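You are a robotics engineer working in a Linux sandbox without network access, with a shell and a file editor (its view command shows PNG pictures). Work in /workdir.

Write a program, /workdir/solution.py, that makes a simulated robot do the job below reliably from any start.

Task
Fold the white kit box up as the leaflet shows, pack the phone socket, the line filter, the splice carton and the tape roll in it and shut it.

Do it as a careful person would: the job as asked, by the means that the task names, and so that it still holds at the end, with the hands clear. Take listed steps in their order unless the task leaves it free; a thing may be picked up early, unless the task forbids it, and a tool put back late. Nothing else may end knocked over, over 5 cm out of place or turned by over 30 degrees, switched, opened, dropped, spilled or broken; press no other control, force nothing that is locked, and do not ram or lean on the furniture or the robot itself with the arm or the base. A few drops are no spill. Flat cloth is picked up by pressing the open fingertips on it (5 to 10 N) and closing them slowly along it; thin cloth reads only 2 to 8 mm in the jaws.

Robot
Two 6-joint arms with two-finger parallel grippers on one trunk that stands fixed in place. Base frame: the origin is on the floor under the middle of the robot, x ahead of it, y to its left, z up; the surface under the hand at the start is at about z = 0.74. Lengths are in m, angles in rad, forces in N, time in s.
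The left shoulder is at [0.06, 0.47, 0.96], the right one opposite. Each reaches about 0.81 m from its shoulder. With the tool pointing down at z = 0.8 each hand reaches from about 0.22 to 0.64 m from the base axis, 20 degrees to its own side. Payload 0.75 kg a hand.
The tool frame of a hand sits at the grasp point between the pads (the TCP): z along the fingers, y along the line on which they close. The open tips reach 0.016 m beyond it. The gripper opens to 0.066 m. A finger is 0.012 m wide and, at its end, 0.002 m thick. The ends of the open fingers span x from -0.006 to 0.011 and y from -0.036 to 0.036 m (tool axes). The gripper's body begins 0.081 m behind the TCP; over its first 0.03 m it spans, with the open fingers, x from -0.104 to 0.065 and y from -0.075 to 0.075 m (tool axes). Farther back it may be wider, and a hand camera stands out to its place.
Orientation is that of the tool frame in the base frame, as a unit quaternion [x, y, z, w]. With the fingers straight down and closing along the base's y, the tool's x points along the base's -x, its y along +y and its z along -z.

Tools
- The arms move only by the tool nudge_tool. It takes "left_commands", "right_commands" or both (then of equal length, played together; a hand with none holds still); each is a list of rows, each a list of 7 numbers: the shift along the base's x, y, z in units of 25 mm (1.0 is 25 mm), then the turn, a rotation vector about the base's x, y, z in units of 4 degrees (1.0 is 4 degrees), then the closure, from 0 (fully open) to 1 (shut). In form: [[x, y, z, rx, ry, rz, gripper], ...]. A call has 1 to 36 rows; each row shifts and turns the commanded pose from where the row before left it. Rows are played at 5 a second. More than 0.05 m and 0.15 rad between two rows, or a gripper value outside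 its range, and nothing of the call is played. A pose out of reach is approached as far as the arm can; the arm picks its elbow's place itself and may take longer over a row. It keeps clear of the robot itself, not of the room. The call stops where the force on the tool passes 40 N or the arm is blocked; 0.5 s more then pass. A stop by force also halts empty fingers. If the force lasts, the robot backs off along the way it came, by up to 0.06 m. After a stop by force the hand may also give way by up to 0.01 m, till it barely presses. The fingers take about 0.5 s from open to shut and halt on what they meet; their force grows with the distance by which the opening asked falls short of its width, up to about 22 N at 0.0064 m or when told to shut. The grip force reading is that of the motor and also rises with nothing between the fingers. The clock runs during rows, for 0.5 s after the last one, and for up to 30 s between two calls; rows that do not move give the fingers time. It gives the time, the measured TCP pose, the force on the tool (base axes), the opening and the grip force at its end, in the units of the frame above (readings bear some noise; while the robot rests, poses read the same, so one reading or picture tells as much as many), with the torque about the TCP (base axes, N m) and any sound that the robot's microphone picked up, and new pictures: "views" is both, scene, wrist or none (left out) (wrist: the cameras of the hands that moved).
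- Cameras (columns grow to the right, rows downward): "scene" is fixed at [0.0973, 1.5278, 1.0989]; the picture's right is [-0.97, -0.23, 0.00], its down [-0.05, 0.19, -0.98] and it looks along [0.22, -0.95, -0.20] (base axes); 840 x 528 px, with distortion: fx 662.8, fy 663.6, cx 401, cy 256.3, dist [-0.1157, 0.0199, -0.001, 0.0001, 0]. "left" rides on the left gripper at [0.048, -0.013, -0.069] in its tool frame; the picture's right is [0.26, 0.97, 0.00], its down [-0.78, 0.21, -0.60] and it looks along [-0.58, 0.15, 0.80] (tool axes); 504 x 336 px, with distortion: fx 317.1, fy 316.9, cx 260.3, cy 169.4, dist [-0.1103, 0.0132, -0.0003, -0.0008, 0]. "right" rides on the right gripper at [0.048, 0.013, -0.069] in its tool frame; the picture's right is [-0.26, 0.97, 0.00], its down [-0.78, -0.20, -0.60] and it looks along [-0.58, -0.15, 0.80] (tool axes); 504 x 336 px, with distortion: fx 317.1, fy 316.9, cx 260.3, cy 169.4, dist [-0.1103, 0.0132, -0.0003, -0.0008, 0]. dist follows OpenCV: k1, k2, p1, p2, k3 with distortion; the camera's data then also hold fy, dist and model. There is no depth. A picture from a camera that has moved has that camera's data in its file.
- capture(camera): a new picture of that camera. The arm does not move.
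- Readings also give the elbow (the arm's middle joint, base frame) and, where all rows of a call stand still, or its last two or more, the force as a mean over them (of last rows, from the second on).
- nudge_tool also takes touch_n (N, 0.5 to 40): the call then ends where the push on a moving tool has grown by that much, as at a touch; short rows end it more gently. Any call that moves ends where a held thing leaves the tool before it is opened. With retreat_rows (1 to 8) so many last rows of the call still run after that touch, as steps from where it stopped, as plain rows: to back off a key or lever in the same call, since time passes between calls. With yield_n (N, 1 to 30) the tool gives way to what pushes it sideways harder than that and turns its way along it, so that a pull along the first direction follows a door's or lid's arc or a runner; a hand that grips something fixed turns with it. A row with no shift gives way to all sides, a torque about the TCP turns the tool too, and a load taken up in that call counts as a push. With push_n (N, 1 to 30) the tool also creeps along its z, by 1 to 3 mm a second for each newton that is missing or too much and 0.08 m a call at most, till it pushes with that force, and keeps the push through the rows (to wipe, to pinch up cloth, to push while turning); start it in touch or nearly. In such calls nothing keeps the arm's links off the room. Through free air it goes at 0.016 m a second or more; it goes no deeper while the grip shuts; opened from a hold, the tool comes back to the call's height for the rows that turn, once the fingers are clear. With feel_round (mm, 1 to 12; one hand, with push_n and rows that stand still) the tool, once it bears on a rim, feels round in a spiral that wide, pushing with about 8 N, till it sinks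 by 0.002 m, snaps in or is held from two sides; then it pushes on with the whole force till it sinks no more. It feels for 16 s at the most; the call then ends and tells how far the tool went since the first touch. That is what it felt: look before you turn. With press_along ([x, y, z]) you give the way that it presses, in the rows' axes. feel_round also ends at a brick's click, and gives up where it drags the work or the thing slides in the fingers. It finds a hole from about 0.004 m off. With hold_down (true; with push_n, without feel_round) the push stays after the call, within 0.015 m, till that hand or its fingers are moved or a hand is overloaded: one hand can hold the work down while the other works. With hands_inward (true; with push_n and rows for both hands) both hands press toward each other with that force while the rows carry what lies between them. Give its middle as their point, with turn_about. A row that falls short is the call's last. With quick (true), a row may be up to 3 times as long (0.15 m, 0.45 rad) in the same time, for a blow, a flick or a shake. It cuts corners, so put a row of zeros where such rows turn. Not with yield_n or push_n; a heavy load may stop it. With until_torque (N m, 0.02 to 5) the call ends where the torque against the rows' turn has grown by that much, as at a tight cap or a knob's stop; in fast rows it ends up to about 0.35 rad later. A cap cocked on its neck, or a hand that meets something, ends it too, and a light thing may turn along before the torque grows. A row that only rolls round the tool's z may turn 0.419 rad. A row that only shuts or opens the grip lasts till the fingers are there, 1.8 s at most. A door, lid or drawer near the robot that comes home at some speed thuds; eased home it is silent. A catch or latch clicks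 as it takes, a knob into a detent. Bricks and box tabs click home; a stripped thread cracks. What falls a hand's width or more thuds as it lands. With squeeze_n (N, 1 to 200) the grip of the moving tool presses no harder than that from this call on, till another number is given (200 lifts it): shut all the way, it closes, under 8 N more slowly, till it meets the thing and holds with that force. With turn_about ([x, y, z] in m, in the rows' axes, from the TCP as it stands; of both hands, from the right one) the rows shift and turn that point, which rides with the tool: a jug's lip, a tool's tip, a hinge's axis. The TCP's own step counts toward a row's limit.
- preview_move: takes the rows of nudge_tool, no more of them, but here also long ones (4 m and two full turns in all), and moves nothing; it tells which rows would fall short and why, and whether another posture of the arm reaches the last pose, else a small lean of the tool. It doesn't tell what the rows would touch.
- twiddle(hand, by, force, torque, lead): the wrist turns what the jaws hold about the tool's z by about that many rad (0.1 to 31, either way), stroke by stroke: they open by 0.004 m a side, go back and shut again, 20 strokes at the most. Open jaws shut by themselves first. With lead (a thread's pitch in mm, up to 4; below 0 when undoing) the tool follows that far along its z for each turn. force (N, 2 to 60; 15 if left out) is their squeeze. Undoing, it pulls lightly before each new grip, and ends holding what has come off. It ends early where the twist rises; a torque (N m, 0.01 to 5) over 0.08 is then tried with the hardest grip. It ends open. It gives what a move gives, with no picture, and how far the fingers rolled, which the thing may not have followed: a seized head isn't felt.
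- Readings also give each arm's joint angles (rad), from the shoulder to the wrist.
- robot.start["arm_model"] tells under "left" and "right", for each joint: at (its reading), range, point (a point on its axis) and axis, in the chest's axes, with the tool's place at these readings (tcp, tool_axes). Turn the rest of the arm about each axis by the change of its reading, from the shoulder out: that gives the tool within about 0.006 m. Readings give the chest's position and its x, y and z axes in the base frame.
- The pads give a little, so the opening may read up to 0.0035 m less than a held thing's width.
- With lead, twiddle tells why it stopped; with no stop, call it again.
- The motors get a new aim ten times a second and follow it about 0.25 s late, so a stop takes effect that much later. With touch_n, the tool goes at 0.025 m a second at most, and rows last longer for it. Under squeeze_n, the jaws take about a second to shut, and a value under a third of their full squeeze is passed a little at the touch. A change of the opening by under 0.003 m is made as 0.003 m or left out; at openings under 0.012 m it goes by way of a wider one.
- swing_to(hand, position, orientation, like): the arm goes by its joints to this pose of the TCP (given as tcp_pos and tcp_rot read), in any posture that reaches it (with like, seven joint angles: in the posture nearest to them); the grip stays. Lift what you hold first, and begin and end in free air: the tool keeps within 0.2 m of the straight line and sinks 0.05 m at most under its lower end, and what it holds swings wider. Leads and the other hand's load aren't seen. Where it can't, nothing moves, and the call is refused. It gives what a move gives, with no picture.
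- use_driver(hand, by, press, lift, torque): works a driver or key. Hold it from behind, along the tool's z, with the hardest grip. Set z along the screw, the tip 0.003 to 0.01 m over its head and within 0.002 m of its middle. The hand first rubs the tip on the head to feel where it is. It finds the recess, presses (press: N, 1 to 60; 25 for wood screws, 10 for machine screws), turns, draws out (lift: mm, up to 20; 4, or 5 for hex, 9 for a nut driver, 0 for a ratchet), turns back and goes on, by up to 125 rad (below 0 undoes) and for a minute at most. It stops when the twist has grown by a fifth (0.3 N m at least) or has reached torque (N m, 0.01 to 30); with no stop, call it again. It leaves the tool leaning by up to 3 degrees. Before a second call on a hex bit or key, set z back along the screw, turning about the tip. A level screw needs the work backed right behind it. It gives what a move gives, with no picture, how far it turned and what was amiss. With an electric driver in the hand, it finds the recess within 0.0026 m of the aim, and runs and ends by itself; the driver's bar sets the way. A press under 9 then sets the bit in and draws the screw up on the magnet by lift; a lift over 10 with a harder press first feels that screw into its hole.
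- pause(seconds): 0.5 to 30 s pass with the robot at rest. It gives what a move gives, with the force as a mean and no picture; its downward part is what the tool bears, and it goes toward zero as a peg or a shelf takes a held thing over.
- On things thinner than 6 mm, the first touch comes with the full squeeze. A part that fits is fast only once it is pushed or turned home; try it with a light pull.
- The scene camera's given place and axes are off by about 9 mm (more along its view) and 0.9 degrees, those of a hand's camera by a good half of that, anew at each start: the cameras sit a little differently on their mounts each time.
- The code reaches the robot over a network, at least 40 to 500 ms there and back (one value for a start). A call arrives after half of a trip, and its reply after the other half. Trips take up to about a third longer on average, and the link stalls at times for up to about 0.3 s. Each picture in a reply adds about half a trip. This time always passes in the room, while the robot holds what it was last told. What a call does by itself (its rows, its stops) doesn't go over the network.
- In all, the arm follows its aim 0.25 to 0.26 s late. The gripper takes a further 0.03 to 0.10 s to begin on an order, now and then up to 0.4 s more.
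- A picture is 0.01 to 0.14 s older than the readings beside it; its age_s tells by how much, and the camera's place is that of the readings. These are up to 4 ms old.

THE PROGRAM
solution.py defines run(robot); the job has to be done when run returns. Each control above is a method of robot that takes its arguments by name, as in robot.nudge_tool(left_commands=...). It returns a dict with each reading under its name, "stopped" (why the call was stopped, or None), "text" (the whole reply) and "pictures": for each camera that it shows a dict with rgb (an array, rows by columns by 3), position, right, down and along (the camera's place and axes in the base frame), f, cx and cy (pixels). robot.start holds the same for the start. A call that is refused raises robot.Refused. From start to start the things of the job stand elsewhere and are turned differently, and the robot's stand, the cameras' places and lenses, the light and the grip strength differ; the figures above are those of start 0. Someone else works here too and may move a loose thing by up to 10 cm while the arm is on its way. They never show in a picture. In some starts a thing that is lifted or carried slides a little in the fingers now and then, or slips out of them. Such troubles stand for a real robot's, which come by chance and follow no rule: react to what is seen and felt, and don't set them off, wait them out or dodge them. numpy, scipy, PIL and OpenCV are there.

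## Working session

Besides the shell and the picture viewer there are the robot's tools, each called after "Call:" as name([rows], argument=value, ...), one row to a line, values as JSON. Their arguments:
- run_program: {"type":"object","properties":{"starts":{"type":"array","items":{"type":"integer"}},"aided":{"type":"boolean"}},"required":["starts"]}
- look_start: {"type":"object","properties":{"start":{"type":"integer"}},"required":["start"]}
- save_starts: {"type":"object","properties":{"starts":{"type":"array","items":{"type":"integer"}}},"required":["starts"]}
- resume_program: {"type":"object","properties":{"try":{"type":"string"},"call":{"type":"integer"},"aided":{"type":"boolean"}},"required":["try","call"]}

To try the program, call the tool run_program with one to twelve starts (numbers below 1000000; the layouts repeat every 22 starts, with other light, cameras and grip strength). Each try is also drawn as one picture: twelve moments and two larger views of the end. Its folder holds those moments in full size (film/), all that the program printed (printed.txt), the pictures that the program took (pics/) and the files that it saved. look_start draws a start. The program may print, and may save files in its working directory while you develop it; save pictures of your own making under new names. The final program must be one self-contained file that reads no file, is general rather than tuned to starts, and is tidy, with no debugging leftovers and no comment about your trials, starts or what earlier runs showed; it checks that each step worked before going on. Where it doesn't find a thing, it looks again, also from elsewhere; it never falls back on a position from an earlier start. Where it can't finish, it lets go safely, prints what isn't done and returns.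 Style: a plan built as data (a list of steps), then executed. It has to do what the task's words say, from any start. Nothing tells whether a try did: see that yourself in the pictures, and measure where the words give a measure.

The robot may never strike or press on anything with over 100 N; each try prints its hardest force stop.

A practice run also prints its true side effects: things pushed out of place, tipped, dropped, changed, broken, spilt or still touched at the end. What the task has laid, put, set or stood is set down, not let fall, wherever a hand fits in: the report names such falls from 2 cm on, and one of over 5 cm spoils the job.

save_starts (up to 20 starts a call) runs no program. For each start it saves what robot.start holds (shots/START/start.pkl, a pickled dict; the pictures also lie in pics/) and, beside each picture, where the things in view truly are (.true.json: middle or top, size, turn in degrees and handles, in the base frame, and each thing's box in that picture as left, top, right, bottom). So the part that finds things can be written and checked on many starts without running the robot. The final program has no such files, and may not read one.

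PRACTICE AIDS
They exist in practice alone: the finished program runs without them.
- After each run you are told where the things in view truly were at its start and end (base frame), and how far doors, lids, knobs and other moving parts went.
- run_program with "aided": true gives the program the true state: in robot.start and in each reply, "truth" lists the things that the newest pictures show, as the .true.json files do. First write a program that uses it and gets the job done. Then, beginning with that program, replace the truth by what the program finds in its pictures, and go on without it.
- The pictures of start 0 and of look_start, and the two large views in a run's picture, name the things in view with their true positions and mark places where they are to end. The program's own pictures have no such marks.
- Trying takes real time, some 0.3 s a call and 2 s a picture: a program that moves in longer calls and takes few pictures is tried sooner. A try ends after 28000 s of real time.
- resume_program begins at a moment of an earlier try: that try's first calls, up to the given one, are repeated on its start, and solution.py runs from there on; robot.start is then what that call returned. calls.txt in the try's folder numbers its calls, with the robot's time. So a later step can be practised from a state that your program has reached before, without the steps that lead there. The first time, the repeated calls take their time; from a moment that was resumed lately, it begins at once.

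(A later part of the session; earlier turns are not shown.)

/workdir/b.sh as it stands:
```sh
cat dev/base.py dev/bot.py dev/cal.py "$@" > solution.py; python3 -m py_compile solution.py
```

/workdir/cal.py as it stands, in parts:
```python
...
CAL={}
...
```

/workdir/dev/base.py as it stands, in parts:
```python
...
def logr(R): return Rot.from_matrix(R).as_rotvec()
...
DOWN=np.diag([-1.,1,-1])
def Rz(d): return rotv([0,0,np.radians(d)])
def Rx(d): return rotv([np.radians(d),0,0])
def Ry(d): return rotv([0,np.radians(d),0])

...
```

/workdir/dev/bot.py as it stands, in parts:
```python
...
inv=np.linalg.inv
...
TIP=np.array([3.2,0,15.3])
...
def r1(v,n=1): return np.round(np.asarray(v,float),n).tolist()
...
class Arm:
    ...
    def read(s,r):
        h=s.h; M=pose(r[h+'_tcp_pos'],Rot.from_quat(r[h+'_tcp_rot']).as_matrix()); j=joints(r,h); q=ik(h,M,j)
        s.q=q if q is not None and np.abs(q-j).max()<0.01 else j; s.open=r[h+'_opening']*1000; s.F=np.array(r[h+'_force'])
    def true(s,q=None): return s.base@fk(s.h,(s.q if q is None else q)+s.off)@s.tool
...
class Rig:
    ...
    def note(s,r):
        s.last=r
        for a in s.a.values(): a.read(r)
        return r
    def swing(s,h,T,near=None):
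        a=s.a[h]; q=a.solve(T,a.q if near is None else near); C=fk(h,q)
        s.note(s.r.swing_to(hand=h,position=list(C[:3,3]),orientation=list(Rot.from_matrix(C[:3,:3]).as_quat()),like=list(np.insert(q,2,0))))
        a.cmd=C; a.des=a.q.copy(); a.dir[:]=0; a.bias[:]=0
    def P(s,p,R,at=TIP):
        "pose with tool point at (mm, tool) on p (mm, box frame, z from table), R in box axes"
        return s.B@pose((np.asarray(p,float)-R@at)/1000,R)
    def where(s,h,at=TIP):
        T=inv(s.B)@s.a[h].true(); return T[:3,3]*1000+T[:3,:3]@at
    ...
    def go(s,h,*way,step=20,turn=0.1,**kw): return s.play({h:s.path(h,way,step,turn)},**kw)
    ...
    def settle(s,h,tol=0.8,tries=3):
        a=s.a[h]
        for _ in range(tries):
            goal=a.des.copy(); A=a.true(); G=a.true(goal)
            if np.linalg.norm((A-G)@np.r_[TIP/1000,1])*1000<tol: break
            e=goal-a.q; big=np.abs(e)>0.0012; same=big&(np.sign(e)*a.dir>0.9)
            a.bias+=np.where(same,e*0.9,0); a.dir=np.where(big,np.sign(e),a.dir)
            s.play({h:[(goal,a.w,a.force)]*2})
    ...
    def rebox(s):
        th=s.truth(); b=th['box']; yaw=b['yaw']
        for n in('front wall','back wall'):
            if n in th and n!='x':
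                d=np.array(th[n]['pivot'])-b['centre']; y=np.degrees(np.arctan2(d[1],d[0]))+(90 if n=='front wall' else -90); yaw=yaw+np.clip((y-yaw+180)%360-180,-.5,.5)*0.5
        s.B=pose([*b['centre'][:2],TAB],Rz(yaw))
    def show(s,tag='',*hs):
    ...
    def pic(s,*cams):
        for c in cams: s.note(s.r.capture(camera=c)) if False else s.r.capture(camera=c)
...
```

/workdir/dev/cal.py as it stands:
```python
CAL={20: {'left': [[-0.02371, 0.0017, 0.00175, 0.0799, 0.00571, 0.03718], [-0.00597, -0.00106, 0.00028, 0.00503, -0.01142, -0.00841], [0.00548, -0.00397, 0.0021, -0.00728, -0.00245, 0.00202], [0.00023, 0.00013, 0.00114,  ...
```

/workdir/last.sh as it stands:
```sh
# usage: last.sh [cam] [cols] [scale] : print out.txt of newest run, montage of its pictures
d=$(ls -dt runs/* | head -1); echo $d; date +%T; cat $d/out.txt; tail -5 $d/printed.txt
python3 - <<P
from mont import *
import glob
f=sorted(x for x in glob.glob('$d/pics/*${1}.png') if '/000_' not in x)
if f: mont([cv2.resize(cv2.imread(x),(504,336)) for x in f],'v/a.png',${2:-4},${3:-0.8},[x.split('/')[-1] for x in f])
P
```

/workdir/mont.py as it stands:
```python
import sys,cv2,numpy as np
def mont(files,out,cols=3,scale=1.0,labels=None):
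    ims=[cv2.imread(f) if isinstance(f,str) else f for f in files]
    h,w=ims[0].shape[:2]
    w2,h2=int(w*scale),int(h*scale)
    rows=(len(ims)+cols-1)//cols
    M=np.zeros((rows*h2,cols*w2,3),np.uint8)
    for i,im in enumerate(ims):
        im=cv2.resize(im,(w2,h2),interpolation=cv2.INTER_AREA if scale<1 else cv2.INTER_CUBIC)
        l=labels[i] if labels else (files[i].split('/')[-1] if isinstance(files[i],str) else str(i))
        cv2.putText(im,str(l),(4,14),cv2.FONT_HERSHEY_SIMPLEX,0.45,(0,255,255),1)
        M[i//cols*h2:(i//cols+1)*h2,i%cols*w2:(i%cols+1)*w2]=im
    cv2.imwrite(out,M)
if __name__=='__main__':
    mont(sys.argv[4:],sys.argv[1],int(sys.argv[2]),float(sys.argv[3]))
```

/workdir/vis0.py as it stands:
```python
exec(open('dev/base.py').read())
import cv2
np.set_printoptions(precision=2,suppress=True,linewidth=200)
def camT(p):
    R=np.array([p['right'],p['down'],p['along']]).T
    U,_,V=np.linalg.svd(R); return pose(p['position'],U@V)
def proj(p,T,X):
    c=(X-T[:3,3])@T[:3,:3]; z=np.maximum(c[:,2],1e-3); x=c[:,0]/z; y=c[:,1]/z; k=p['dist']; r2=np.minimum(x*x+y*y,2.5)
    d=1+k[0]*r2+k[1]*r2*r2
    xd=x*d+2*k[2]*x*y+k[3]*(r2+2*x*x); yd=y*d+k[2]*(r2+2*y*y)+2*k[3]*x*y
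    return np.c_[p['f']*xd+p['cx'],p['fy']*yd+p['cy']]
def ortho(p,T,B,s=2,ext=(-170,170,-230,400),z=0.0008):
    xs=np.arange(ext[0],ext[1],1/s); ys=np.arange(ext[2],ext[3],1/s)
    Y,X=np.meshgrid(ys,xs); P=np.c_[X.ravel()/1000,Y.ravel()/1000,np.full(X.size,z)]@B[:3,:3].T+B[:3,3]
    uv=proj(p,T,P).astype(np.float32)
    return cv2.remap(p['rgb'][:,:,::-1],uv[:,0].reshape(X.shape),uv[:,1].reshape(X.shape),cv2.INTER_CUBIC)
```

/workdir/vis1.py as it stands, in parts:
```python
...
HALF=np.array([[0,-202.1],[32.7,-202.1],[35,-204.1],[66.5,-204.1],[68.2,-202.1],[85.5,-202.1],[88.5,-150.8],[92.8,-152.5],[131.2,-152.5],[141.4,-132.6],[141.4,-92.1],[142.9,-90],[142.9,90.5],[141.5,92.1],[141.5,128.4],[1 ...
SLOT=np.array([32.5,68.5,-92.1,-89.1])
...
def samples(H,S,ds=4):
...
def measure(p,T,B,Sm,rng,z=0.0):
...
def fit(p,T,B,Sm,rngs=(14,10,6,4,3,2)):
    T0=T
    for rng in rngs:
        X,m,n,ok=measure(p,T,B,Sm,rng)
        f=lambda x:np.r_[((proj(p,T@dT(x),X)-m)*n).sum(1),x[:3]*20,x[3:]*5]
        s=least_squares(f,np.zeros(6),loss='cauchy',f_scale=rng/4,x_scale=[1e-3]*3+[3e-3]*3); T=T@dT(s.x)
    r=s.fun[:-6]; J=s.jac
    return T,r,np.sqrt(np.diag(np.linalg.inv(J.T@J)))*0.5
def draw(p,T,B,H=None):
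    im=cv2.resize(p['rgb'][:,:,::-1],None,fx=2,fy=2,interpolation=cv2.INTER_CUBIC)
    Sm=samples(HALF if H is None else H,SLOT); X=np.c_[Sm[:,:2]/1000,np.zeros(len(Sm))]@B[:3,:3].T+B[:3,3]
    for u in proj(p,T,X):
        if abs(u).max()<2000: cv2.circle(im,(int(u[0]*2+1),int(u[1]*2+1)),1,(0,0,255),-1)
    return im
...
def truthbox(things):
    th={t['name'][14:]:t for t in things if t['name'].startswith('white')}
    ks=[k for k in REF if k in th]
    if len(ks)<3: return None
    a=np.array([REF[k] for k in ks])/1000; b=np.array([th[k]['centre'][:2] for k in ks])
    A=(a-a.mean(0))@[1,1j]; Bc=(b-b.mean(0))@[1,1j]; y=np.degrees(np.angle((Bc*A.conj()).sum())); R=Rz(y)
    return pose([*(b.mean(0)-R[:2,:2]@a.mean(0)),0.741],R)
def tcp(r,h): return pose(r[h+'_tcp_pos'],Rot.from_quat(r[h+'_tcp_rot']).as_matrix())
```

View /workdir/v/a.png

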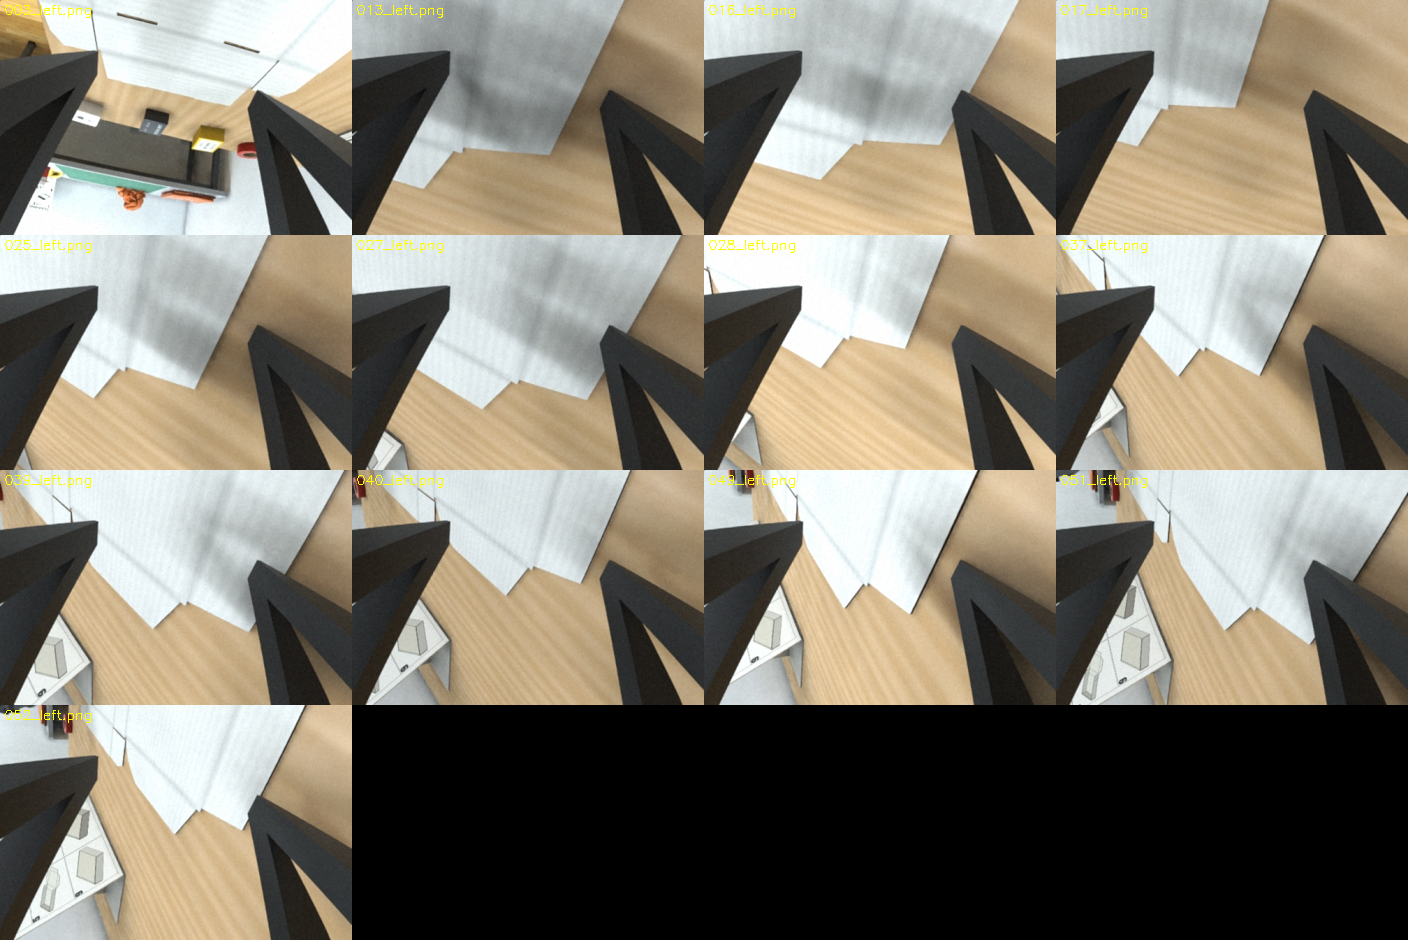

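```bash
cd /workdir && cat > an12.py <<'P'
import sys,os
exec(open('vis1.py').read())
os.chdir('/tmp'); exec(open('/workdir/dev/bot.py').read()); exec(open('/workdir/dev/cal.py').read()); os.chdir('/workdir')
from mont import mont
L=pickle.load(open(sys.argv[1]+'/log.pkl','rb'))
ims=[];lab=[]
for i,(n,k,r) in enumerate(L):
    p=r.get('pictures',{}).get('left')
    if p is None or i==0: continue
    a=Arm('left',r,CAL[14]['left']); Xc=inv(tcp(r,'left'))@camT(p); T=a.true()@a.eye@Xc
    B=truthbox(r['truth'])
    if B is None: continue
    Sm=samples(HALF,SLOT)
    X,m,nn,ok=measure(p,T,B,Sm,12)
    T2,res,sd=fit(p,T,B,Sm,(12,8,4,3))
    D=inv(T)@T2; tip=np.r_[TIP/1000,1]; M=T2@inv(a.eye@Xc)
    print(i,len(res),'rms %.2f'%res.std(),'tip shift',r1((M@tip-a.true()@tip)[:3]*1000),'rot',r1(np.degrees(logr(M[:3,:3]@a.true()[:3,:3].T))),'sd',r1(sd[:3]*1000),r1(np.degrees(sd[3:])), 'F',r['left_force'],r['left_ft_torque'])
    ims.append(draw(p,T,B)); lab.append(i)
mont(ims[:9],'v/a.png',3,0.5,lab)
P
python3 an12.py runs/008_start14; python3 an12.py runs/006_start14
```

```text
7 52 rms 0.11 tip shift [-3.3, 11.3, 7.0] rot [0.0, -0.1, 0.1] sd [8.4, 15.1, 20.3] [3.7, 2.6, 0.5] F [2.6, -2.1, 3.4] [0.09, 0.07, -0.04]Traceback (most recent call last):
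  File "/workdir/an12.py", line 10, in <module>
    a=Arm('left',r,CAL[14]['left']); Xc=inv(tcp(r,'left'))@camT(p); T=a.true()@a.eye@Xc
  File "<string>", line 14, in __init__
  File "<string>", line 18, in read
KeyError: 'left_tcp_pos'
```

```bash
cd /workdir && sed -i "s/if p is None or i==0: continue/if p is None or i==0 or 'left_tcp_pos' not in r: continue/" an12.py && python3 an12.py runs/008_start14; python3 - <<P
import pickle
L=pickle.load(open('runs/008_start14/log.pkl','rb'))
print(L[2][0],L[2][2].keys()); print(L[2][2]['text'][:600])
P
```

```text
12 40 rms 0.11 tip shift [-0.5, -0.8, 1.5] rot [-0.1, 0.4, 0.2] sd [0.4, 1.3, 0.8] [0.7, 0.2, 0.3] F [-5.4, 11.7, 14.2] [0.71, 0.11, -0.03]
14 43 rms 0.11 tip shift [0.7, -0.5, 1.1] rot [0.2, 0.1, 0.1] sd [1.0, 1.4, 0.8] [0.6, 0.4, 0.2] F [2.6, 0.6, -5.5] [-0.04, 0.07, -0.05]
15 39 rms 0.12 tip shift [0.3, -0.4, 1.4] rot [0.2, 0.1, -0.0] sd [1.2, 2.9, 1.0] [1.2, 0.5, 0.4] F [-1.0, -0.2, -5.7] [0.01, -0.09, -0.04]
22 41 rms 0.12 tip shift [0.2, -0.6, 1.4] rot [0.1, 0.1, -0.1] sd [0.5, 1.6, 0.7] [0.8, 0.3, 0.4] F [-6.2, 13.2, 18.9] [0.99, 0.09, 0.06]
24 50 rms 0.11 tip shift [0.3, -0.4, 1.0] rot [0.1, 0.0, 0.0] sd [0.7, 1.1, 0.7] [0.4, 0.2, 0.3] F [0.2, 0.6, -5.6] [0.02, -0.1, 0.04]
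25 56 rms 0.17 tip shift [0.1, 0.1, 1.7] rot [0.1, 0.2, -0.0] sd [0.8, 0.7, 1.1] [0.2, 0.3, 0.1] F [-1.5, 0.0, -5.1] [0.01, -0.12, -0.02]
32 96 rms 0.14 tip shift [0.2, -0.4, 1.0] rot [0.1, -0.0, -0.1] sd [0.9, 0.3, 1.1] [0.1, 0.3, 0.2] F [-0.3, 12.9, 12.0] [0.63, 0.2, -0.16]
34 106 rms 0.13 tip shift [0.0, -0.4, 1.3] rot [0.1, 0.0, -0.0] sd [0.5, 0.3, 0.6] [0.1, 0.2, 0.1] F [6.4, 1.7, -6.1] [0.16, -0.12, -0.1]
35 126 rms 0.14 tip shift [0.5, 0.1, 0.9] rot [0.1, -0.0, -0.1] sd [0.5, 0.5, 0.7] [0.1, 0.2, 0.1] F [6.5, 2.1, -5.4] [0.04, -0.14, 0.07]
42 115 rms 0.19 tip shift [0.2, -0.5, 0.8] rot [0.1, 0.0, -0.1] sd [0.9, 0.4, 1.4] [0.1, 0.3, 0.3] F [-3.7, 13.1, 13.3] [0.62, 0.32, -0.12]
44 125 rms 0.23 tip shift [0.7, -0.1, 0.8] rot [0.1, -0.2, -0.1] sd [0.6, 0.3, 0.8] [0.1, 0.2, 0.2] F [5.7, 2.6, -6.6] [0.07, -0.08, -0.12]
45 147 rms 0.13 tip shift [0.8, -0.0, 0.7] rot [0.1, -0.2, -0.1] sd [0.5, 0.4, 0.7] [0.1, 0.1, 0.1] F [6.0, 1.3, -6.6] [0.09, -0.1, 0.09]
capture dict_keys(['stopped', 'text', 'taken', 'truth', 'pictures', 'wall'])
taken
```

View /workdir/v/a.png

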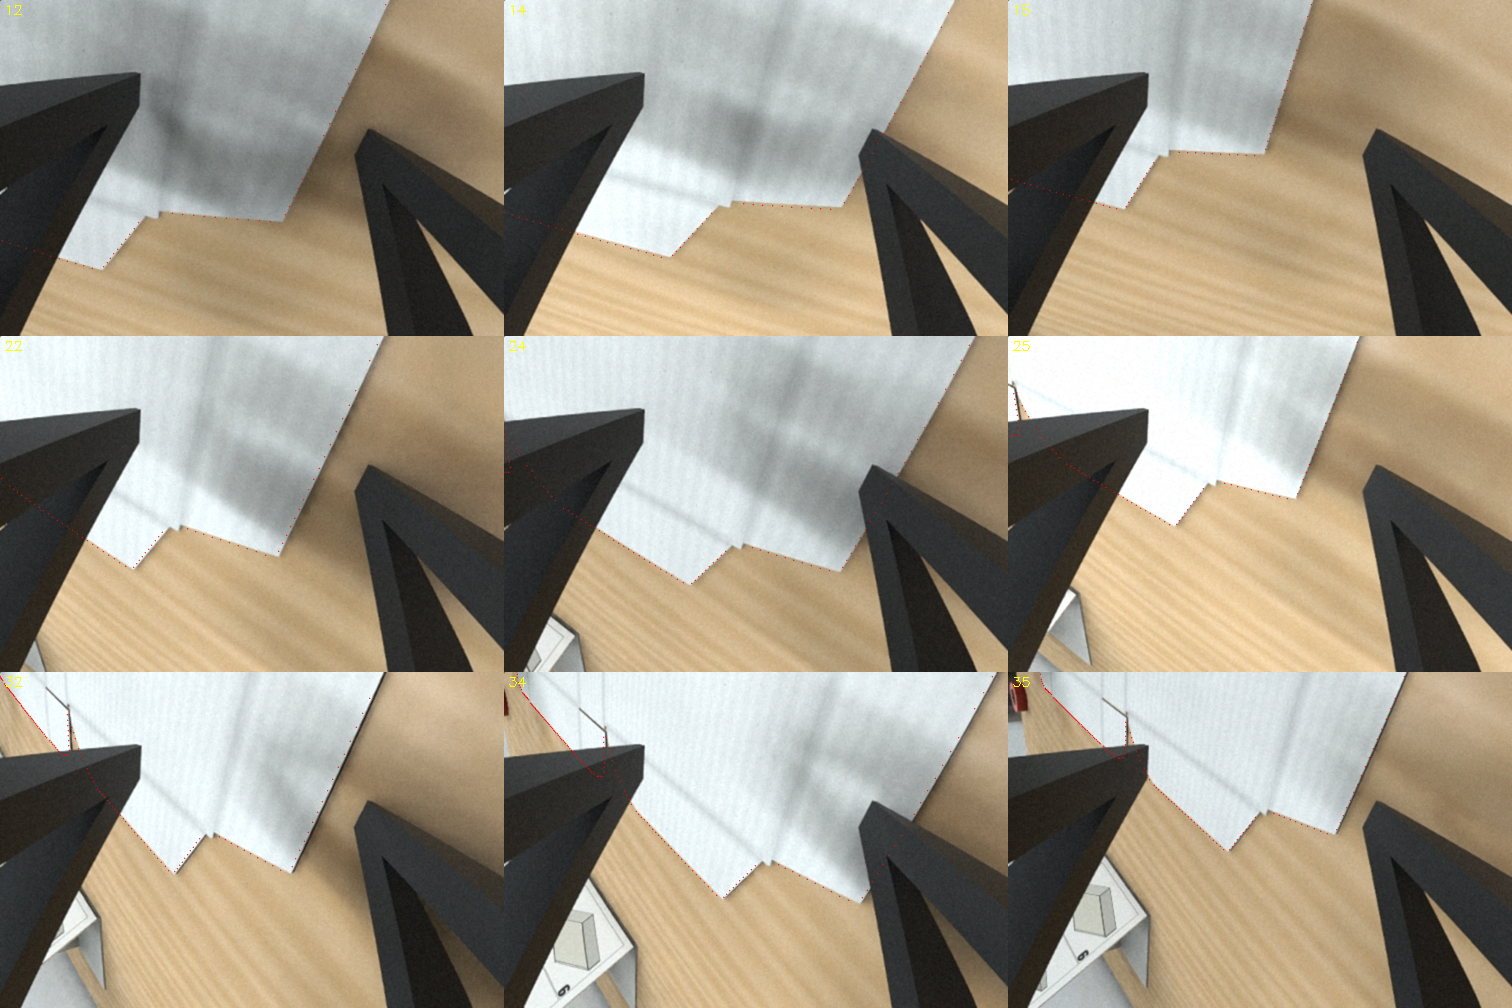

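```bash
cd /workdir && cat > an13.py <<'P'
import sys,os
exec(open('vis1.py').read())
os.chdir('/tmp'); exec(open('/workdir/dev/bot.py').read()); exec(open('/workdir/dev/cal.py').read()); os.chdir('/workdir')
L=pickle.load(open(sys.argv[1]+'/log.pkl','rb'))
for i,(n,k,r) in enumerate(L[:20]):
    if 'left_tcp_pos' not in r: continue
    a=Arm('left',r,CAL[14]['left']); T=a.true(); w=a.open
    print(i,n,[r1((T@np.r_[(TIP+[dx,s*w/2,0])/1000,1])[2]*1000-740) for s in(-1,1) for dx in(-5,5)],w,r['left_force'],r['left_ft_torque'])
print([t for t in L[0][2]['truth'] if t['name'] in('white kit box','white kit box right side')])
P
python3 an13.py runs/006_start14
```

```text
0 start [298.4, 298.7, 296.0, 296.4] 66.0 [-0.8, 0.1, 0.6] [-0.03, 0.0, -0.03]
1 swing_to [298.4, 298.7, 296.0, 296.4] 66.0 [1.7, -2.2, 0.8] [0.09, -0.04, 0.02]
2 swing_to [70.2, 70.3, 68.8, 69.0] 66.0 [-14.7, 11.3, 0.8] [0.07, 0.02, 0.06]
3 nudge_tool [12.4, 12.4, 10.4, 10.4] 66.0 [-16.5, 11.5, 2.2] [0.12, 0.02, 0.08]
4 nudge_tool [8.9, 8.9, 7.1, 7.0] 66.0 [13.2, -8.5, -3.6] [0.0, -0.12, 0.02]
5 nudge_tool [8.1, 8.1, 5.9, 5.9] 66.0 [17.8, -13.7, -4.3] [0.0, 0.07, 0.06]
6 nudge_tool [10.7, 10.7, 8.5, 8.5] 66.0 [-16.0, 11.4, 2.5] [-0.09, -0.03, -0.1]
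7 nudge_tool [0.3, 0.2, -1.3, -1.4] 66.0 [2.6, -2.1, 3.4] [0.09, 0.07, -0.04]
9 nudge_tool [0.1, 0.0, -2.0, -2.0] 63.3 [16.8, -11.8, -2.1] [0.11, -0.03, 0.02]
10 nudge_tool [-0.1, -0.1, -2.0, -2.1] 60.1 [15.7, -10.9, -1.7] [-0.04, 0.08, -0.04]
11 nudge_tool [0.1, 0.1, 1.5, 1.5] 57.1 [13.0, -9.3, 0.1] [0.0, 0.23, -0.07]
12 nudge_tool [0.3, 0.3, 6.3, 6.3] 57.0 [13.5, -9.5, 0.0] [-0.03, 0.22, -0.06]
14 nudge_tool [0.7, 0.7, 14.9, 14.9] 56.800000000000004 [10.2, -8.4, -0.9] [-0.01, 0.12, -0.04]
15 nudge_tool [1.2, 1.2, 23.7, 23.7] 56.800000000000004 [9.2, -7.7, -1.5] [0.02, 0.12, -0.04]
17 nudge_tool [1.5, 1.5, 31.4, 31.4] 56.800000000000004 [6.8, -7.7, -1.1] [0.07, 0.16, 0.01]
18 nudge_tool [1.8, 1.8, 36.8, 36.8] 53.6 [5.1, -5.9, -1.3] [0.09, 0.07, 0.04]
[{'name': 'white kit box', 'centre': [0.421, 0.092, 0.741], 'size': [0.182, 0.189, 0.002], 'yaw': 6.0, 'tilt': 0, 'foot_top_z': [0.74, 0.742]}, {'name': 'white kit box right side', 'centre': [0.537, 0.104, 0.741], 'moves': 'turns', 'axis': [0.11, -0.99, 0.0], 'pivot': [0.511, 0.101, 0.741], 'now': 0.0, 'shut_open': [90.0, 0.0]}]
```

```bash
cd /workdir && cat > dev/e3.py <<'P'
def main(robot):
    g=Rig(robot,CAL[14]); g.rebox(); h='left'; a=g.a[h]
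    g.swing('right',g.P([60,-150,120],Rx(35)@Rz(90)@DOWN)); g.pic('right')
    R0=Rz(-90)@DOWN     # tool y along box +x
    g.swing(h,g.P([116,30,80],R0))
    def inner(w): return TIP+[0,-w/2,0]
    def sh(t): g.show(f'{t} in{r1(g.where(h,inner(a.open)))} out{r1(g.where(h,inner(-a.open)))}',h)
    X=[83,30,0.5]
    g.go(h,g.P([83,30,10],Ry(1)@R0,inner(66))); g.settle(h); sh('settled')
    g.go(h,(g.P(X,Ry(1)@R0,inner(66)),66,None,4),(None,None,[0,0,-8],2)); sh('down')
    g.go(h,(g.P(X,Ry(1)@R0,inner(59)),54,None,3),squeeze_n=6); sh(f'close')
    g.go(h,(None,40,None,3)); sh(f'close'); g.pic('right')
    for th in(5,10,20,30,45,60):
        e=np.array([91+52*np.cos(np.radians(th)),52*np.sin(np.radians(th))])-[83,0]
        w=np.linalg.norm(e); ph=np.degrees(np.arctan2(e[1],e[0]))
        g.go(h,(g.P(X,Ry(1-ph)@R0,inner(w)),40,None,3)); sh(f'th{th} w{w:.0f}')
        if th in(10,30,60): g.pic('right')
    g.go(h,(g.P(X,Ry(1-ph)@R0,inner(66)),66,None,4)); sh('open')
    g.go(h,(None,None,[0,0,0],2),(g.P([83,30,30],Ry(1-ph)@R0,inner(66)),66,[0,0,0],4)); sh('up'); g.pic('right')
    for i in range(3): g.note(robot.pause(seconds=3)); g.show('wait')
P
sh b.sh dev/e3.py
```

```text
(no output)
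```

Call:
run_program(starts=[14], aided=true)

```text
start 14: the program ran to its end; ended at 35 s after 26 calls; force stops 0; side effects: none; picture: runs/009_start14/film.png
truly, at the start (base frame, m): white kit box middle [0.421, 0.092, 0.741], turned 6.0 degrees; phone socket middle [0.322, -0.235, 0.752], turned -99.0 degrees; white kit box inside top [0.421, 0.093, 0.742], turned 6.0 degrees; line filter middle [0.441, -0.206, 0.751], turned -88.0 degrees; splice carton middle [0.549, -0.219, 0.752], turned -80.0 degrees; tape roll middle [0.652, -0.23, 0.749], turned -173.0 degrees; white kit box inner wall middle [0.44, -0.084, 0.741], turned to -0.0 degrees (shut 90.0, open 0.0); white kit box left side middle [0.304, 0.079, 0.741], turned to 0.0 degrees (shut 90.0, open 0.0); white kit box wall top middle [0.437, -0.057, 0.741], turned to -0.0 degrees (shut 90.0, open 0.0); white kit box left front ear middle [0.318, -0.041, 0.741], turned to -0.0 degrees (shut 90.0, open 0.0); white kit box front wall middle [0.434, -0.028, 0.741], turned to -0.0 degrees (shut 90.0, open 0.0); white kit box left back ear middle [0.292, 0.199, 0.741], turned to 0.0 degrees (shut 90.0, open 0.0); white kit box back wall middle [0.408, 0.212, 0.741], turned to -0.0 degrees (shut 90.0, open 0.0); white kit box right front ear middle [0.55, -0.017, 0.741], turned to -0.0 degrees (shut 90.0, open 0.0); white kit box left lid wing middle [0.287, 0.32, 0.741], turned to 0.0 degrees (shut 90.0, open 0.0); white kit box right side middle [0.537, 0.104, 0.741], turned to 0.0 degrees (shut 90.0, open 0.0)
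truly, at the end (base frame, m): white kit box middle [0.407, 0.092, 0.741], turned 5.0 degrees; phone socket middle [0.322, -0.235, 0.752], turned -99.0 degrees; white kit box inside top [0.407, 0.093, 0.742], turned 5.0 degrees; line filter middle [0.441, -0.206, 0.751], turned -88.0 degrees; splice carton middle [0.549, -0.219, 0.752], turned -80.0 degrees; tape roll middle [0.652, -0.23, 0.749], turned -173.0 degrees; white kit box right side middle [0.524, 0.103, 0.741], turned to 0.0 degrees (shut 90.0, open 0.0); white kit box right back ear middle [0.512, 0.222, 0.741], turned to 0.1 degrees (shut 90.0, open 0.0); white kit box right front ear middle [0.534, -0.018, 0.741], turned to 0.1 degrees (shut 90.0, open 0.0); white kit box wall top middle [0.421, -0.057, 0.741], turned to -0.0 degrees (shut 90.0, open 0.0); white kit box inner wall middle [0.423, -0.084, 0.741], turned to -0.0 degrees (shut 90.0, open 0.0); white kit box front wall middle [0.418, -0.028, 0.741], turned to 0.0 degrees (shut 90.0, open 0.0); white kit box back wall middle [0.396, 0.212, 0.741], turned to 0.0 degrees (shut 90.0, open 0.0); white kit box right lid wing middle [0.493, 0.342, 0.741], turned to 0.1 degrees (shut 90.0, open 0.0); white kit box left front ear middle [0.302, -0.04, 0.741], turned to 0.0 degrees (shut 90.0, open 0.0); white kit box left side middle [0.29, 0.081, 0.741], turned to 0.0 degrees (shut 90.0, open 0.0)
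truly, parts that move: white kit box inner wall turns from 90 (shut) to 0 (open) degrees: -0 at the start, -0 to -0 on the way, -0 at the end; white kit box left side turns from 90 (shut) to 0 (open) degrees: 0 at the start, 0 to 0 on the way, 0 at the end; white kit box wall top turns from 90 (shut) to 0 (open) degrees: -0 at the start, -0 to -0 on the way, -0 at the end; white kit box left front ear turns from 90 (shut) to 0 (open) degrees: -0 at the start, -0 to -0 on the way, 0 at the end; white kit box front wall turns from 90 (shut) to 0 (open) degrees: -0 at the start, -0 to 0.1 on the way, 0 at the end; white kit box left back ear turns from 90 (shut) to 0 (open) degrees: 0 at the start, 0 to 0 on the way, 0 at the end; white kit box back wall turns from 90 (shut) to 0 (open) degrees: -0 at the start, -0 to -0 on the way, 0 at the end; white kit box right front ear turns from 90 (shut) to 0 (open) degrees: -0 at the start, -0 to 0.2 on the way, 0.1 at the end
```

```bash
cd /workdir && sh last.sh right 3 0.8
```

```text
runs/009_start14
07:40:57
settled in[86.2, 28.6, 14.5] out[152.2, 28.4, 14.1] t8 l[119.2, 28.5, 14.3] e[3.2, -1.5, 4.9] w66.0 F[6, -5, -3] g0.2 | box 0,0,1 yaw-0 tilt0 
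down in[85.4, 28.8, 0.4] out[151.1, 28.7, -0.1] t10 l[118.2, 28.8, 0.2] e[2.2, -1.2, 0.3] w65.7 F[-9, 10, 7] g0.0 | box 0,0,1 yaw-0 tilt0 
close in[86.0, 30.5, 0.1] out[140.9, 30.6, -0.7] t11 l[113.5, 30.5, -0.3] e[1.0, 0.5, -0.3] w54.9 F[14, -13, 2] g3.3 | box -2,1,1 yaw-0 tilt0 
close in[91.0, 32.9, 0.4] out[132.0, 33.1, -0.5] t13 l[111.5, 33.0, -0.1] e[-1.0, 3.0, -0.1] w41.0 F[-7, 6, 1] g0.1 | box -12,1,1 yaw-0 tilt0 
th5 w60 in[91.4, 32.4, 0.1] out[132.6, 32.6, 2.0] t14 l[112.0, 32.5, 1.0] e[-0.9, 2.5, -1.2] w41.3 F[10, -8, 4] g0.9 | box -11,1,1 yaw-0 tilt0 
th10 w60 in[91.2, 32.7, 0.2] out[131.9, 32.9, 5.4] t16 l[111.5, 32.8, 2.8] e[-1.1, 2.8, -1.7] w41.0 F[10, -9, 1] g0.1 | box -11,1,1 yaw-0 tilt0 
th20 w60 in[91.1, 32.6, 0.5] out[130.2, 32.7, 11.7] t17 l[110.6, 32.6, 6.1] e[-0.9, 2.6, -2.8] w40.7 F[10, -9, 0] g0.1 | box -11,1,1 yaw-0 tilt0 
th30 w59 in[90.5, 32.8, 1.0] out[127.4, 32.8, 18.0] t18 l[108.9, 32.8, 9.5] e[-0.8, 2.8, -3.5] w40.6 F[9, -9, 0] g0.1 | box -12,1,1 yaw-0 tilt0 
th45 w58 in[88.2, 32.9, 1.6] out[120.4, 33.0, 26.6] t20 l[104.3, 32.9, 14.1] e[-1.4, 2.9, -4.4] w40.7 F[7, -7, -2] g0.0 | box -13,2,1 yaw-1 tilt0 
th60 w56 in[86.8, 32.4, 1.8] out[112.2, 32.6, 33.1] t21 l[99.5, 32.5, 17.5] e[-0.9, 2.5, -5.2] w40.3 F[2, -1, 8] g0.0 | box -14,2,1 yaw-1 tilt0 
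open in[86.6, 31.7, 1.9] out[127.3, 31.9, 52.9] t22 l[106.9, 31.8, 27.4] e[3.6, 1.8, 0.9] w65.3 F[0, 0, 2] g0.1 | box -14,1,1 yaw-1 tilt0 
up in[85.9, 31.5, 31.2] out[126.3, 32.1, 83.4] t24 l[106.1, 31.8, 57.3] e[2.8, 1.8, 1.3] w66.0 F[5, -7, -5] g0.1 | box -14,1,1 yaw-1 tilt0 
wait t28 | box -14,1,1 yaw-1 tilt0 
wait t31 | box -14,1,1 yaw-1 tilt0 
wait t35 | box -14,1,1 yaw-1 tilt0 
```

View /workdir/v/a.png

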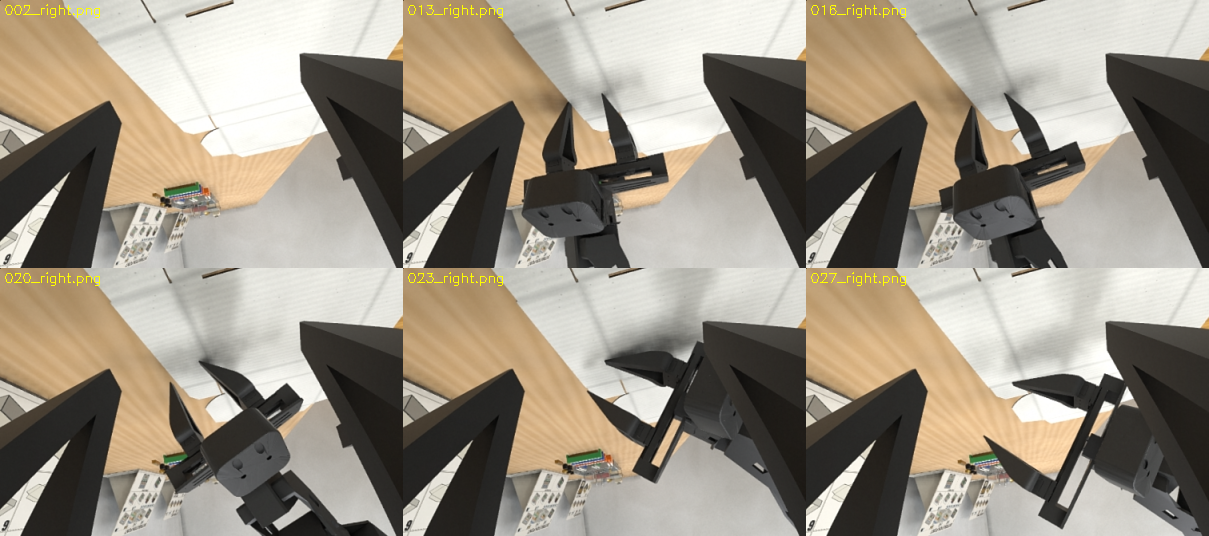

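```bash
cd /workdir && sed -i 's/\[0,0,-8\]/[0,0,-15]/; s/squeeze_n=6/squeeze_n=3/; s/g.go(h,(None,40,None,3)); sh(f.close.); //; s/inner(w)),40,None,3)/inner(w)),30,None,3)/' dev/e3.py && sed -i "s/g.go(h,(g.P(X,Ry(1)@R0,inner(59)),54,None,3),squeeze_n=3); sh(f'close')/g.go(h,(g.P(X,Ry(1)@R0,inner(59)),52,None,3),squeeze_n=3); sh(f'close')/" dev/e3.py && sh b.sh dev/e3.py && sed -n 8,14p dev/e3.py
```

```text
    X=[83,30,0.5]
    g.go(h,g.P([83,30,10],Ry(1)@R0,inner(66))); g.settle(h); sh('settled')
    g.go(h,(g.P(X,Ry(1)@R0,inner(66)),66,None,4),(None,None,[0,0,-15],2)); sh('down')
    g.go(h,(g.P(X,Ry(1)@R0,inner(59)),52,None,3),squeeze_n=3); sh(f'close')
    g.pic('right')
    for th in(5,10,20,30,45,60):
        e=np.array([91+52*np.cos(np.radians(th)),52*np.sin(np.radians(th))])-[83,0]
```

Call:
run_program(starts=[14], aided=true)

```text
start 14: the program ran to its end; ended at 35 s after 25 calls; force stops 0; side effects: none; picture: runs/010_start14/film.png
truly, at the start (base frame, m): white kit box middle [0.421, 0.092, 0.741], turned 6.0 degrees; phone socket middle [0.322, -0.235, 0.752], turned -99.0 degrees; white kit box inside top [0.421, 0.093, 0.742], turned 6.0 degrees; line filter middle [0.441, -0.206, 0.751], turned -88.0 degrees; splice carton middle [0.549, -0.219, 0.752], turned -80.0 degrees; tape roll middle [0.652, -0.23, 0.749], turned -173.0 degrees; white kit box inner wall middle [0.44, -0.084, 0.741], turned to -0.0 degrees (shut 90.0, open 0.0); white kit box left side middle [0.304, 0.079, 0.741], turned to 0.0 degrees (shut 90.0, open 0.0); white kit box wall top middle [0.437, -0.057, 0.741], turned to -0.0 degrees (shut 90.0, open 0.0); white kit box left front ear middle [0.318, -0.041, 0.741], turned to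 -0.0 degrees (shut 90.0, open 0.0); white kit box front wall middle [0.434, -0.028, 0.741], turned to -0.0 degrees (shut 90.0, open 0.0); white kit box left back ear middle [0.292, 0.199, 0.741], turned to 0.0 degrees (shut 90.0, open 0.0); white kit box back wall middle [0.408, 0.212, 0.741], turned to -0.0 degrees (shut 90.0, open 0.0); white kit box right front ear middle [0.55, -0.017, 0.741], turned to -0.0 degrees (shut 90.0, open 0.0); white kit box left lid wing middle [0.287, 0.32, 0.741], turned to 0.0 degrees (shut 90.0, open 0.0); white kit box right side middle [0.537, 0.104, 0.741], turned to 0.0 degrees (shut 90.0, open 0.0)
truly, at the end (base frame, m): white kit box middle [0.417, 0.089, 0.741], turned 7.0 degrees; phone socket middle [0.322, -0.235, 0.752], turned -99.0 degrees; white kit box inside top [0.417, 0.09, 0.742], turned 7.0 degrees; line filter middle [0.441, -0.206, 0.751], turned -88.0 degrees; tape roll middle [0.652, -0.23, 0.749], turned -173.0 degrees; white kit box right side middle [0.533, 0.102, 0.741], turned to 0.1 degrees (shut 90.0, open 0.0); white kit box right back ear middle [0.519, 0.222, 0.741], turned to 0.1 degrees (shut 90.0, open 0.0); white kit box wall top middle [0.434, -0.059, 0.741], turned to -0.0 degrees (shut 90.0, open 0.0); white kit box inner wall middle [0.437, -0.087, 0.741], turned to -0.0 degrees (shut 90.0, open 0.0); white kit box right front ear middle [0.547, -0.018, 0.741], turned to 0.3 degrees (shut 90.0, open 0.0); white kit box front wall middle [0.431, -0.031, 0.741], turned to 0.2 degrees (shut 90.0, open 0.0); white kit box back wall middle [0.403, 0.209, 0.741], turned to -0.0 degrees (shut 90.0, open 0.0); white kit box left front ear middle [0.315, -0.045, 0.741], turned to 0.3 degrees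 (shut 90.0, open 0.0); white kit box right lid wing middle [0.497, 0.341, 0.741], turned to 0.0 degrees (shut 90.0, open 0.0); white kit box left side middle [0.301, 0.076, 0.741], turned to 0.1 degrees (shut 90.0, open 0.0); white kit box lid middle [0.39, 0.325, 0.741], turned to 0.0 degrees (shut 90.0, open 0.0)
truly, parts that move: white kit box inner wall turns from 90 (shut) to 0 (open) degrees: -0 at the start, -0 to -0 on the way, -0 at the end; white kit box left side turns from 90 (shut) to 0 (open) degrees: 0 at the start, 0 to 0.1 on the way, 0.1 at the end; white kit box wall top turns from 90 (shut) to 0 (open) degrees: -0 at the start, -0 to -0 on the way, -0 at the end; white kit box left front ear turns from 90 (shut) to 0 (open) degrees: -0 at the start, -0 to 0.3 on the way, 0.3 at the end; white kit box front wall turns from 90 (shut) to 0 (open) degrees: -0 at the start, -0 to 0.4 on the way, 0.2 at the end; white kit box left back ear turns from 90 (shut) to 0 (open) degrees: 0 at the start, 0 to 0 on the way, 0 at the end; white kit box back wall turns from 90 (shut) to 0 (open) degrees: -0 at the start, -0 to 0.1 on the way, -0 at the end; white kit box right front ear turns from 90 (shut) to 0 (open) degrees: -0 at the start, -0 to 0.3 on the way, 0.3 at the end
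```

```bash
cd /workdir && sh last.sh right 3 0.8
```

```text
runs/010_start14
07:43:00
settled in[84.1, 30.4, 11.0] out[150.1, 30.8, 9.8] t9 l[117.1, 30.6, 10.4] e[1.1, 0.6, 1.0] w66.0 F[-4, 3, -1] g0.2 | box 0,0,1 yaw-0 tilt0 
down in[85.4, 29.8, 0.0] out[151.4, 30.2, -0.9] t11 l[118.4, 30.0, -0.4] e[2.4, -0.0, -0.4] w66.0 F[9, -7, 19] g0.1 | box 0,0,1 yaw-0 tilt0 
close in[87.1, 29.7, 0.2] out[142.2, 30.0, -0.5] t12 l[114.7, 29.9, -0.1] e[2.2, -0.1, -0.1] w55.1 F[6, -5, 7] g6.3 | box 0,0,1 yaw-0 tilt0 
th5 w60 in[89.8, 30.4, 0.1] out[141.0, 30.8, 3.2] t13 l[115.4, 30.6, 1.7] e[2.5, 0.6, -0.6] w51.3 F[11, -9, 9] g7.2 | box -1,0,1 yaw-0 tilt0 RS5
th10 w60 in[94.0, 31.4, 0.2] out[125.5, 31.6, 4.1] t15 l[109.7, 31.5, 2.1] e[-2.9, 1.5, -2.4] w31.8 F[1, -2, 11] g1.3 | box 1,-1,1 yaw1 tilt0 
th20 w60 in[95.2, 31.5, 0.6] out[122.4, 31.6, 8.3] t16 l[108.8, 31.5, 4.5] e[-2.8, 1.5, -4.4] w28.3 F[8, -8, 6] g0.0 | box 2,-2,1 yaw1 tilt0 
th30 w59 in[94.2, 34.0, 0.7] out[121.9, 34.1, 13.2] t18 l[108.0, 34.1, 7.0] e[-1.7, 4.1, -6.1] w30.4 F[7, -7, 6] g0.0 | box 2,-2,1 yaw1 tilt0 
th45 w58 in[93.3, 34.3, 1.2] out[117.3, 34.5, 19.5] t20 l[105.3, 34.4, 10.4] e[-0.4, 4.4, -8.1] w30.2 F[8, -7, 3] g0.1 | box 1,-2,1 yaw1 tilt0 
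th60 w56 in[92.1, 34.2, 1.4] out[111.1, 34.4, 24.1] t21 l[101.6, 34.3, 12.8] e[1.2, 4.3, -9.9] w29.6 F[4, -3, 12] g0.0 | box -0,-1,1 yaw1 tilt0 
open in[91.0, 34.3, 1.3] out[131.3, 35.3, 51.4] t22 l[111.1, 34.8, 26.4] e[7.8, 4.8, -0.1] w64.3 F[-2, 7, 12] g0.0 | box -1,-1,1 yaw1 tilt0 
up in[85.6, 32.5, 27.9] out[126.4, 33.3, 79.8] t24 l[106.0, 32.9, 53.9] e[2.6, 2.9, -2.1] w66.0 F[6, -8, -6] g0.1 | box -4,-3,1 yaw1 tilt0 
wait t28 | box -4,-3,1 yaw1 tilt0 
wait t31 | box -4,-3,1 yaw1 tilt0 
wait t35 | box -4,-3,1 yaw1 tilt0 
```

```bash
cd /workdir && cat > dev/e3.py <<'P'
def main(robot):
    g=Rig(robot,CAL[14]); g.rebox(); h='left'; a=g.a[h]
    g.swing('right',g.P([60,-150,120],Rx(35)@Rz(90)@DOWN)); g.pic('right')
    R0=Rz(-90)@DOWN     # tool y along box +x
    g.swing(h,g.P([116,30,80],R0))
    def inner(w): return TIP+[0,-w/2,0]
    def sh(t): g.show(f'{t} in{r1(g.where(h,inner(a.open)))} out{r1(g.where(h,inner(-a.open)))}',h)
    X=[79,30,0.5]
    g.go(h,g.P([79,30,10],Ry(1.5)@R0,inner(66))); g.settle(h); sh('settled')
    g.go(h,(g.P(X,Ry(1.5)@R0,inner(66)),66,None,4),(None,None,[0,0,-20],2)); sh('down')
    way=[(g.P(X,Ry(1.5)@R0,inner(63)),40,None,2),(None,40,None,1)]
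    for th in(4,10,17,24,31,38,45):
        e=np.array([91+52*np.cos(np.radians(th)),52*np.sin(np.radians(th))])-[82,0]
        w=np.linalg.norm(e); ph=np.degrees(np.arctan2(e[1],e[0]))
        way.append((g.P(X,Ry(1.5-ph)@R0,inner(w)),40,None,1))
    g.go(h,*way,squeeze_n=2); sh('rolled'); g.pic('right')
    g.go(h,(g.P(X,Ry(-55)@R0,inner(55)),40,None,3)); sh('rolled'); g.pic('right')
    g.go(h,(g.P(X,Ry(-55)@R0,inner(66)),66,None,4)); sh('open')
    g.go(h,(None,None,[0,0,0],2),(g.P([60,30,30],Ry(-55)@R0,inner(66)),66,[0,0,0],4)); sh('up'); g.pic('right')
    for i in range(3): g.note(robot.pause(seconds=3)); g.show('wait')
P
sh b.sh dev/e3.py
```

```text
(no output)
```

Call:
run_program(starts=[14], aided=true)

```text
start 14: the program ran to its end; ended at 28 s after 18 calls; force stops 0; side effects: kit box is still touched; picture: runs/011_start14/film.png
truly, at the start (base frame, m): white kit box middle [0.421, 0.092, 0.741], turned 6.0 degrees; phone socket middle [0.322, -0.235, 0.752], turned -99.0 degrees; white kit box inside top [0.421, 0.093, 0.742], turned 6.0 degrees; line filter middle [0.441, -0.206, 0.751], turned -88.0 degrees; splice carton middle [0.549, -0.219, 0.752], turned -80.0 degrees; tape roll middle [0.652, -0.23, 0.749], turned -173.0 degrees; white kit box inner wall middle [0.44, -0.084, 0.741], turned to -0.0 degrees (shut 90.0, open 0.0); white kit box left side middle [0.304, 0.079, 0.741], turned to 0.0 degrees (shut 90.0, open 0.0); white kit box wall top middle [0.437, -0.057, 0.741], turned to -0.0 degrees (shut 90.0, open 0.0); white kit box left front ear middle [0.318, -0.041, 0.741], turned to -0.0 degrees (shut 90.0, open 0.0); white kit box front wall middle [0.434, -0.028, 0.741], turned to -0.0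 degrees (shut 90.0, open 0.0); white kit box left back ear middle [0.292, 0.199, 0.741], turned to 0.0 degrees (shut 90.0, open 0.0); white kit box back wall middle [0.408, 0.212, 0.741], turned to -0.0 degrees (shut 90.0, open 0.0); white kit box right front ear middle [0.55, -0.017, 0.741], turned to -0.0 degrees (shut 90.0, open 0.0); white kit box left lid wing middle [0.287, 0.32, 0.741], turned to 0.0 degrees (shut 90.0, open 0.0); white kit box right side middle [0.537, 0.104, 0.741], turned to 0.0 degrees (shut 90.0, open 0.0)
truly, at the end (base frame, m): white kit box middle [0.402, 0.089, 0.774], turned 7.0 degrees; phone socket middle [0.322, -0.235, 0.752], turned -99.0 degrees; white kit box inside top [0.401, 0.09, 0.775], turned 7.0 degrees; line filter middle [0.441, -0.206, 0.751], turned -88.0 degrees; tape roll middle [0.652, -0.23, 0.749], turned -173.0 degrees; white kit box right side middle [0.518, 0.103, 0.768], turned to 0.2 degrees (shut 90.0, open 0.0); white kit box right back ear middle [0.502, 0.222, 0.767], turned to 0.6 degrees (shut 90.0, open 0.0); white kit box right front ear middle [0.532, -0.017, 0.769], turned to -0.0 degrees (shut 90.0, open 0.0); white kit box wall top middle [0.42, -0.059, 0.775], turned to -0.0 degrees (shut 90.0, open 0.0); white kit box inner wall middle [0.424, -0.087, 0.775], turned to -0.0 degrees (shut 90.0, open 0.0); white kit box front wall middle [0.417, -0.031, 0.775], turned to -0.1 degrees (shut 90.0, open 0.0); white kit box back wall middle [0.387, 0.209, 0.772], turned to -3.6 degrees (shut 90.0, open 0.0); white kit box left side middle [0.286, 0.074, 0.781], turned to 0.0 degrees (shut 90.0, open 0.0); white kit box left front ear middle [0.301, -0.046, 0.781], turned to -0.0 degrees (shut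 90.0, open 0.0); white kit box right lid wing middle [0.478, 0.341, 0.754], turned to 0.0 degrees (shut 90.0, open 0.0); white kit box left back ear middle [0.271, 0.194, 0.78], turned to 0.6 degrees (shut 90.0, open 0.0)
truly, parts that move: white kit box inner wall turns from 90 (shut) to 0 (open) degrees: -0 at the start, -0 to -0 on the way, -0 at the end; white kit box left side turns from 90 (shut) to 0 (open) degrees: 0 at the start, 0 to 0 on the way, 0 at the end; white kit box wall top turns from 90 (shut) to 0 (open) degrees: -0 at the start, -0 to -0 on the way, -0 at the end; white kit box left front ear turns from 90 (shut) to 0 (open) degrees: -0 at the start, -0 to -0 on the way, -0 at the end; white kit box front wall turns from 90 (shut) to 0 (open) degrees: -0 at the start, -0.1 to -0 on the way, -0.1 at the end; white kit box left back ear turns from 90 (shut) to 0 (open) degrees: 0 at the start, 0 to 0.6 on the way, 0.6 at the end; white kit box back wall turns from 90 (shut) to 0 (open) degrees: -0 at the start, -3.6 to 0.2 on the way, -3.6 at the end; white kit box right front ear turns from 90 (shut) to 0 (open) degrees: -0 at the start, -0 to -0 on the way, -0 at the end
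```

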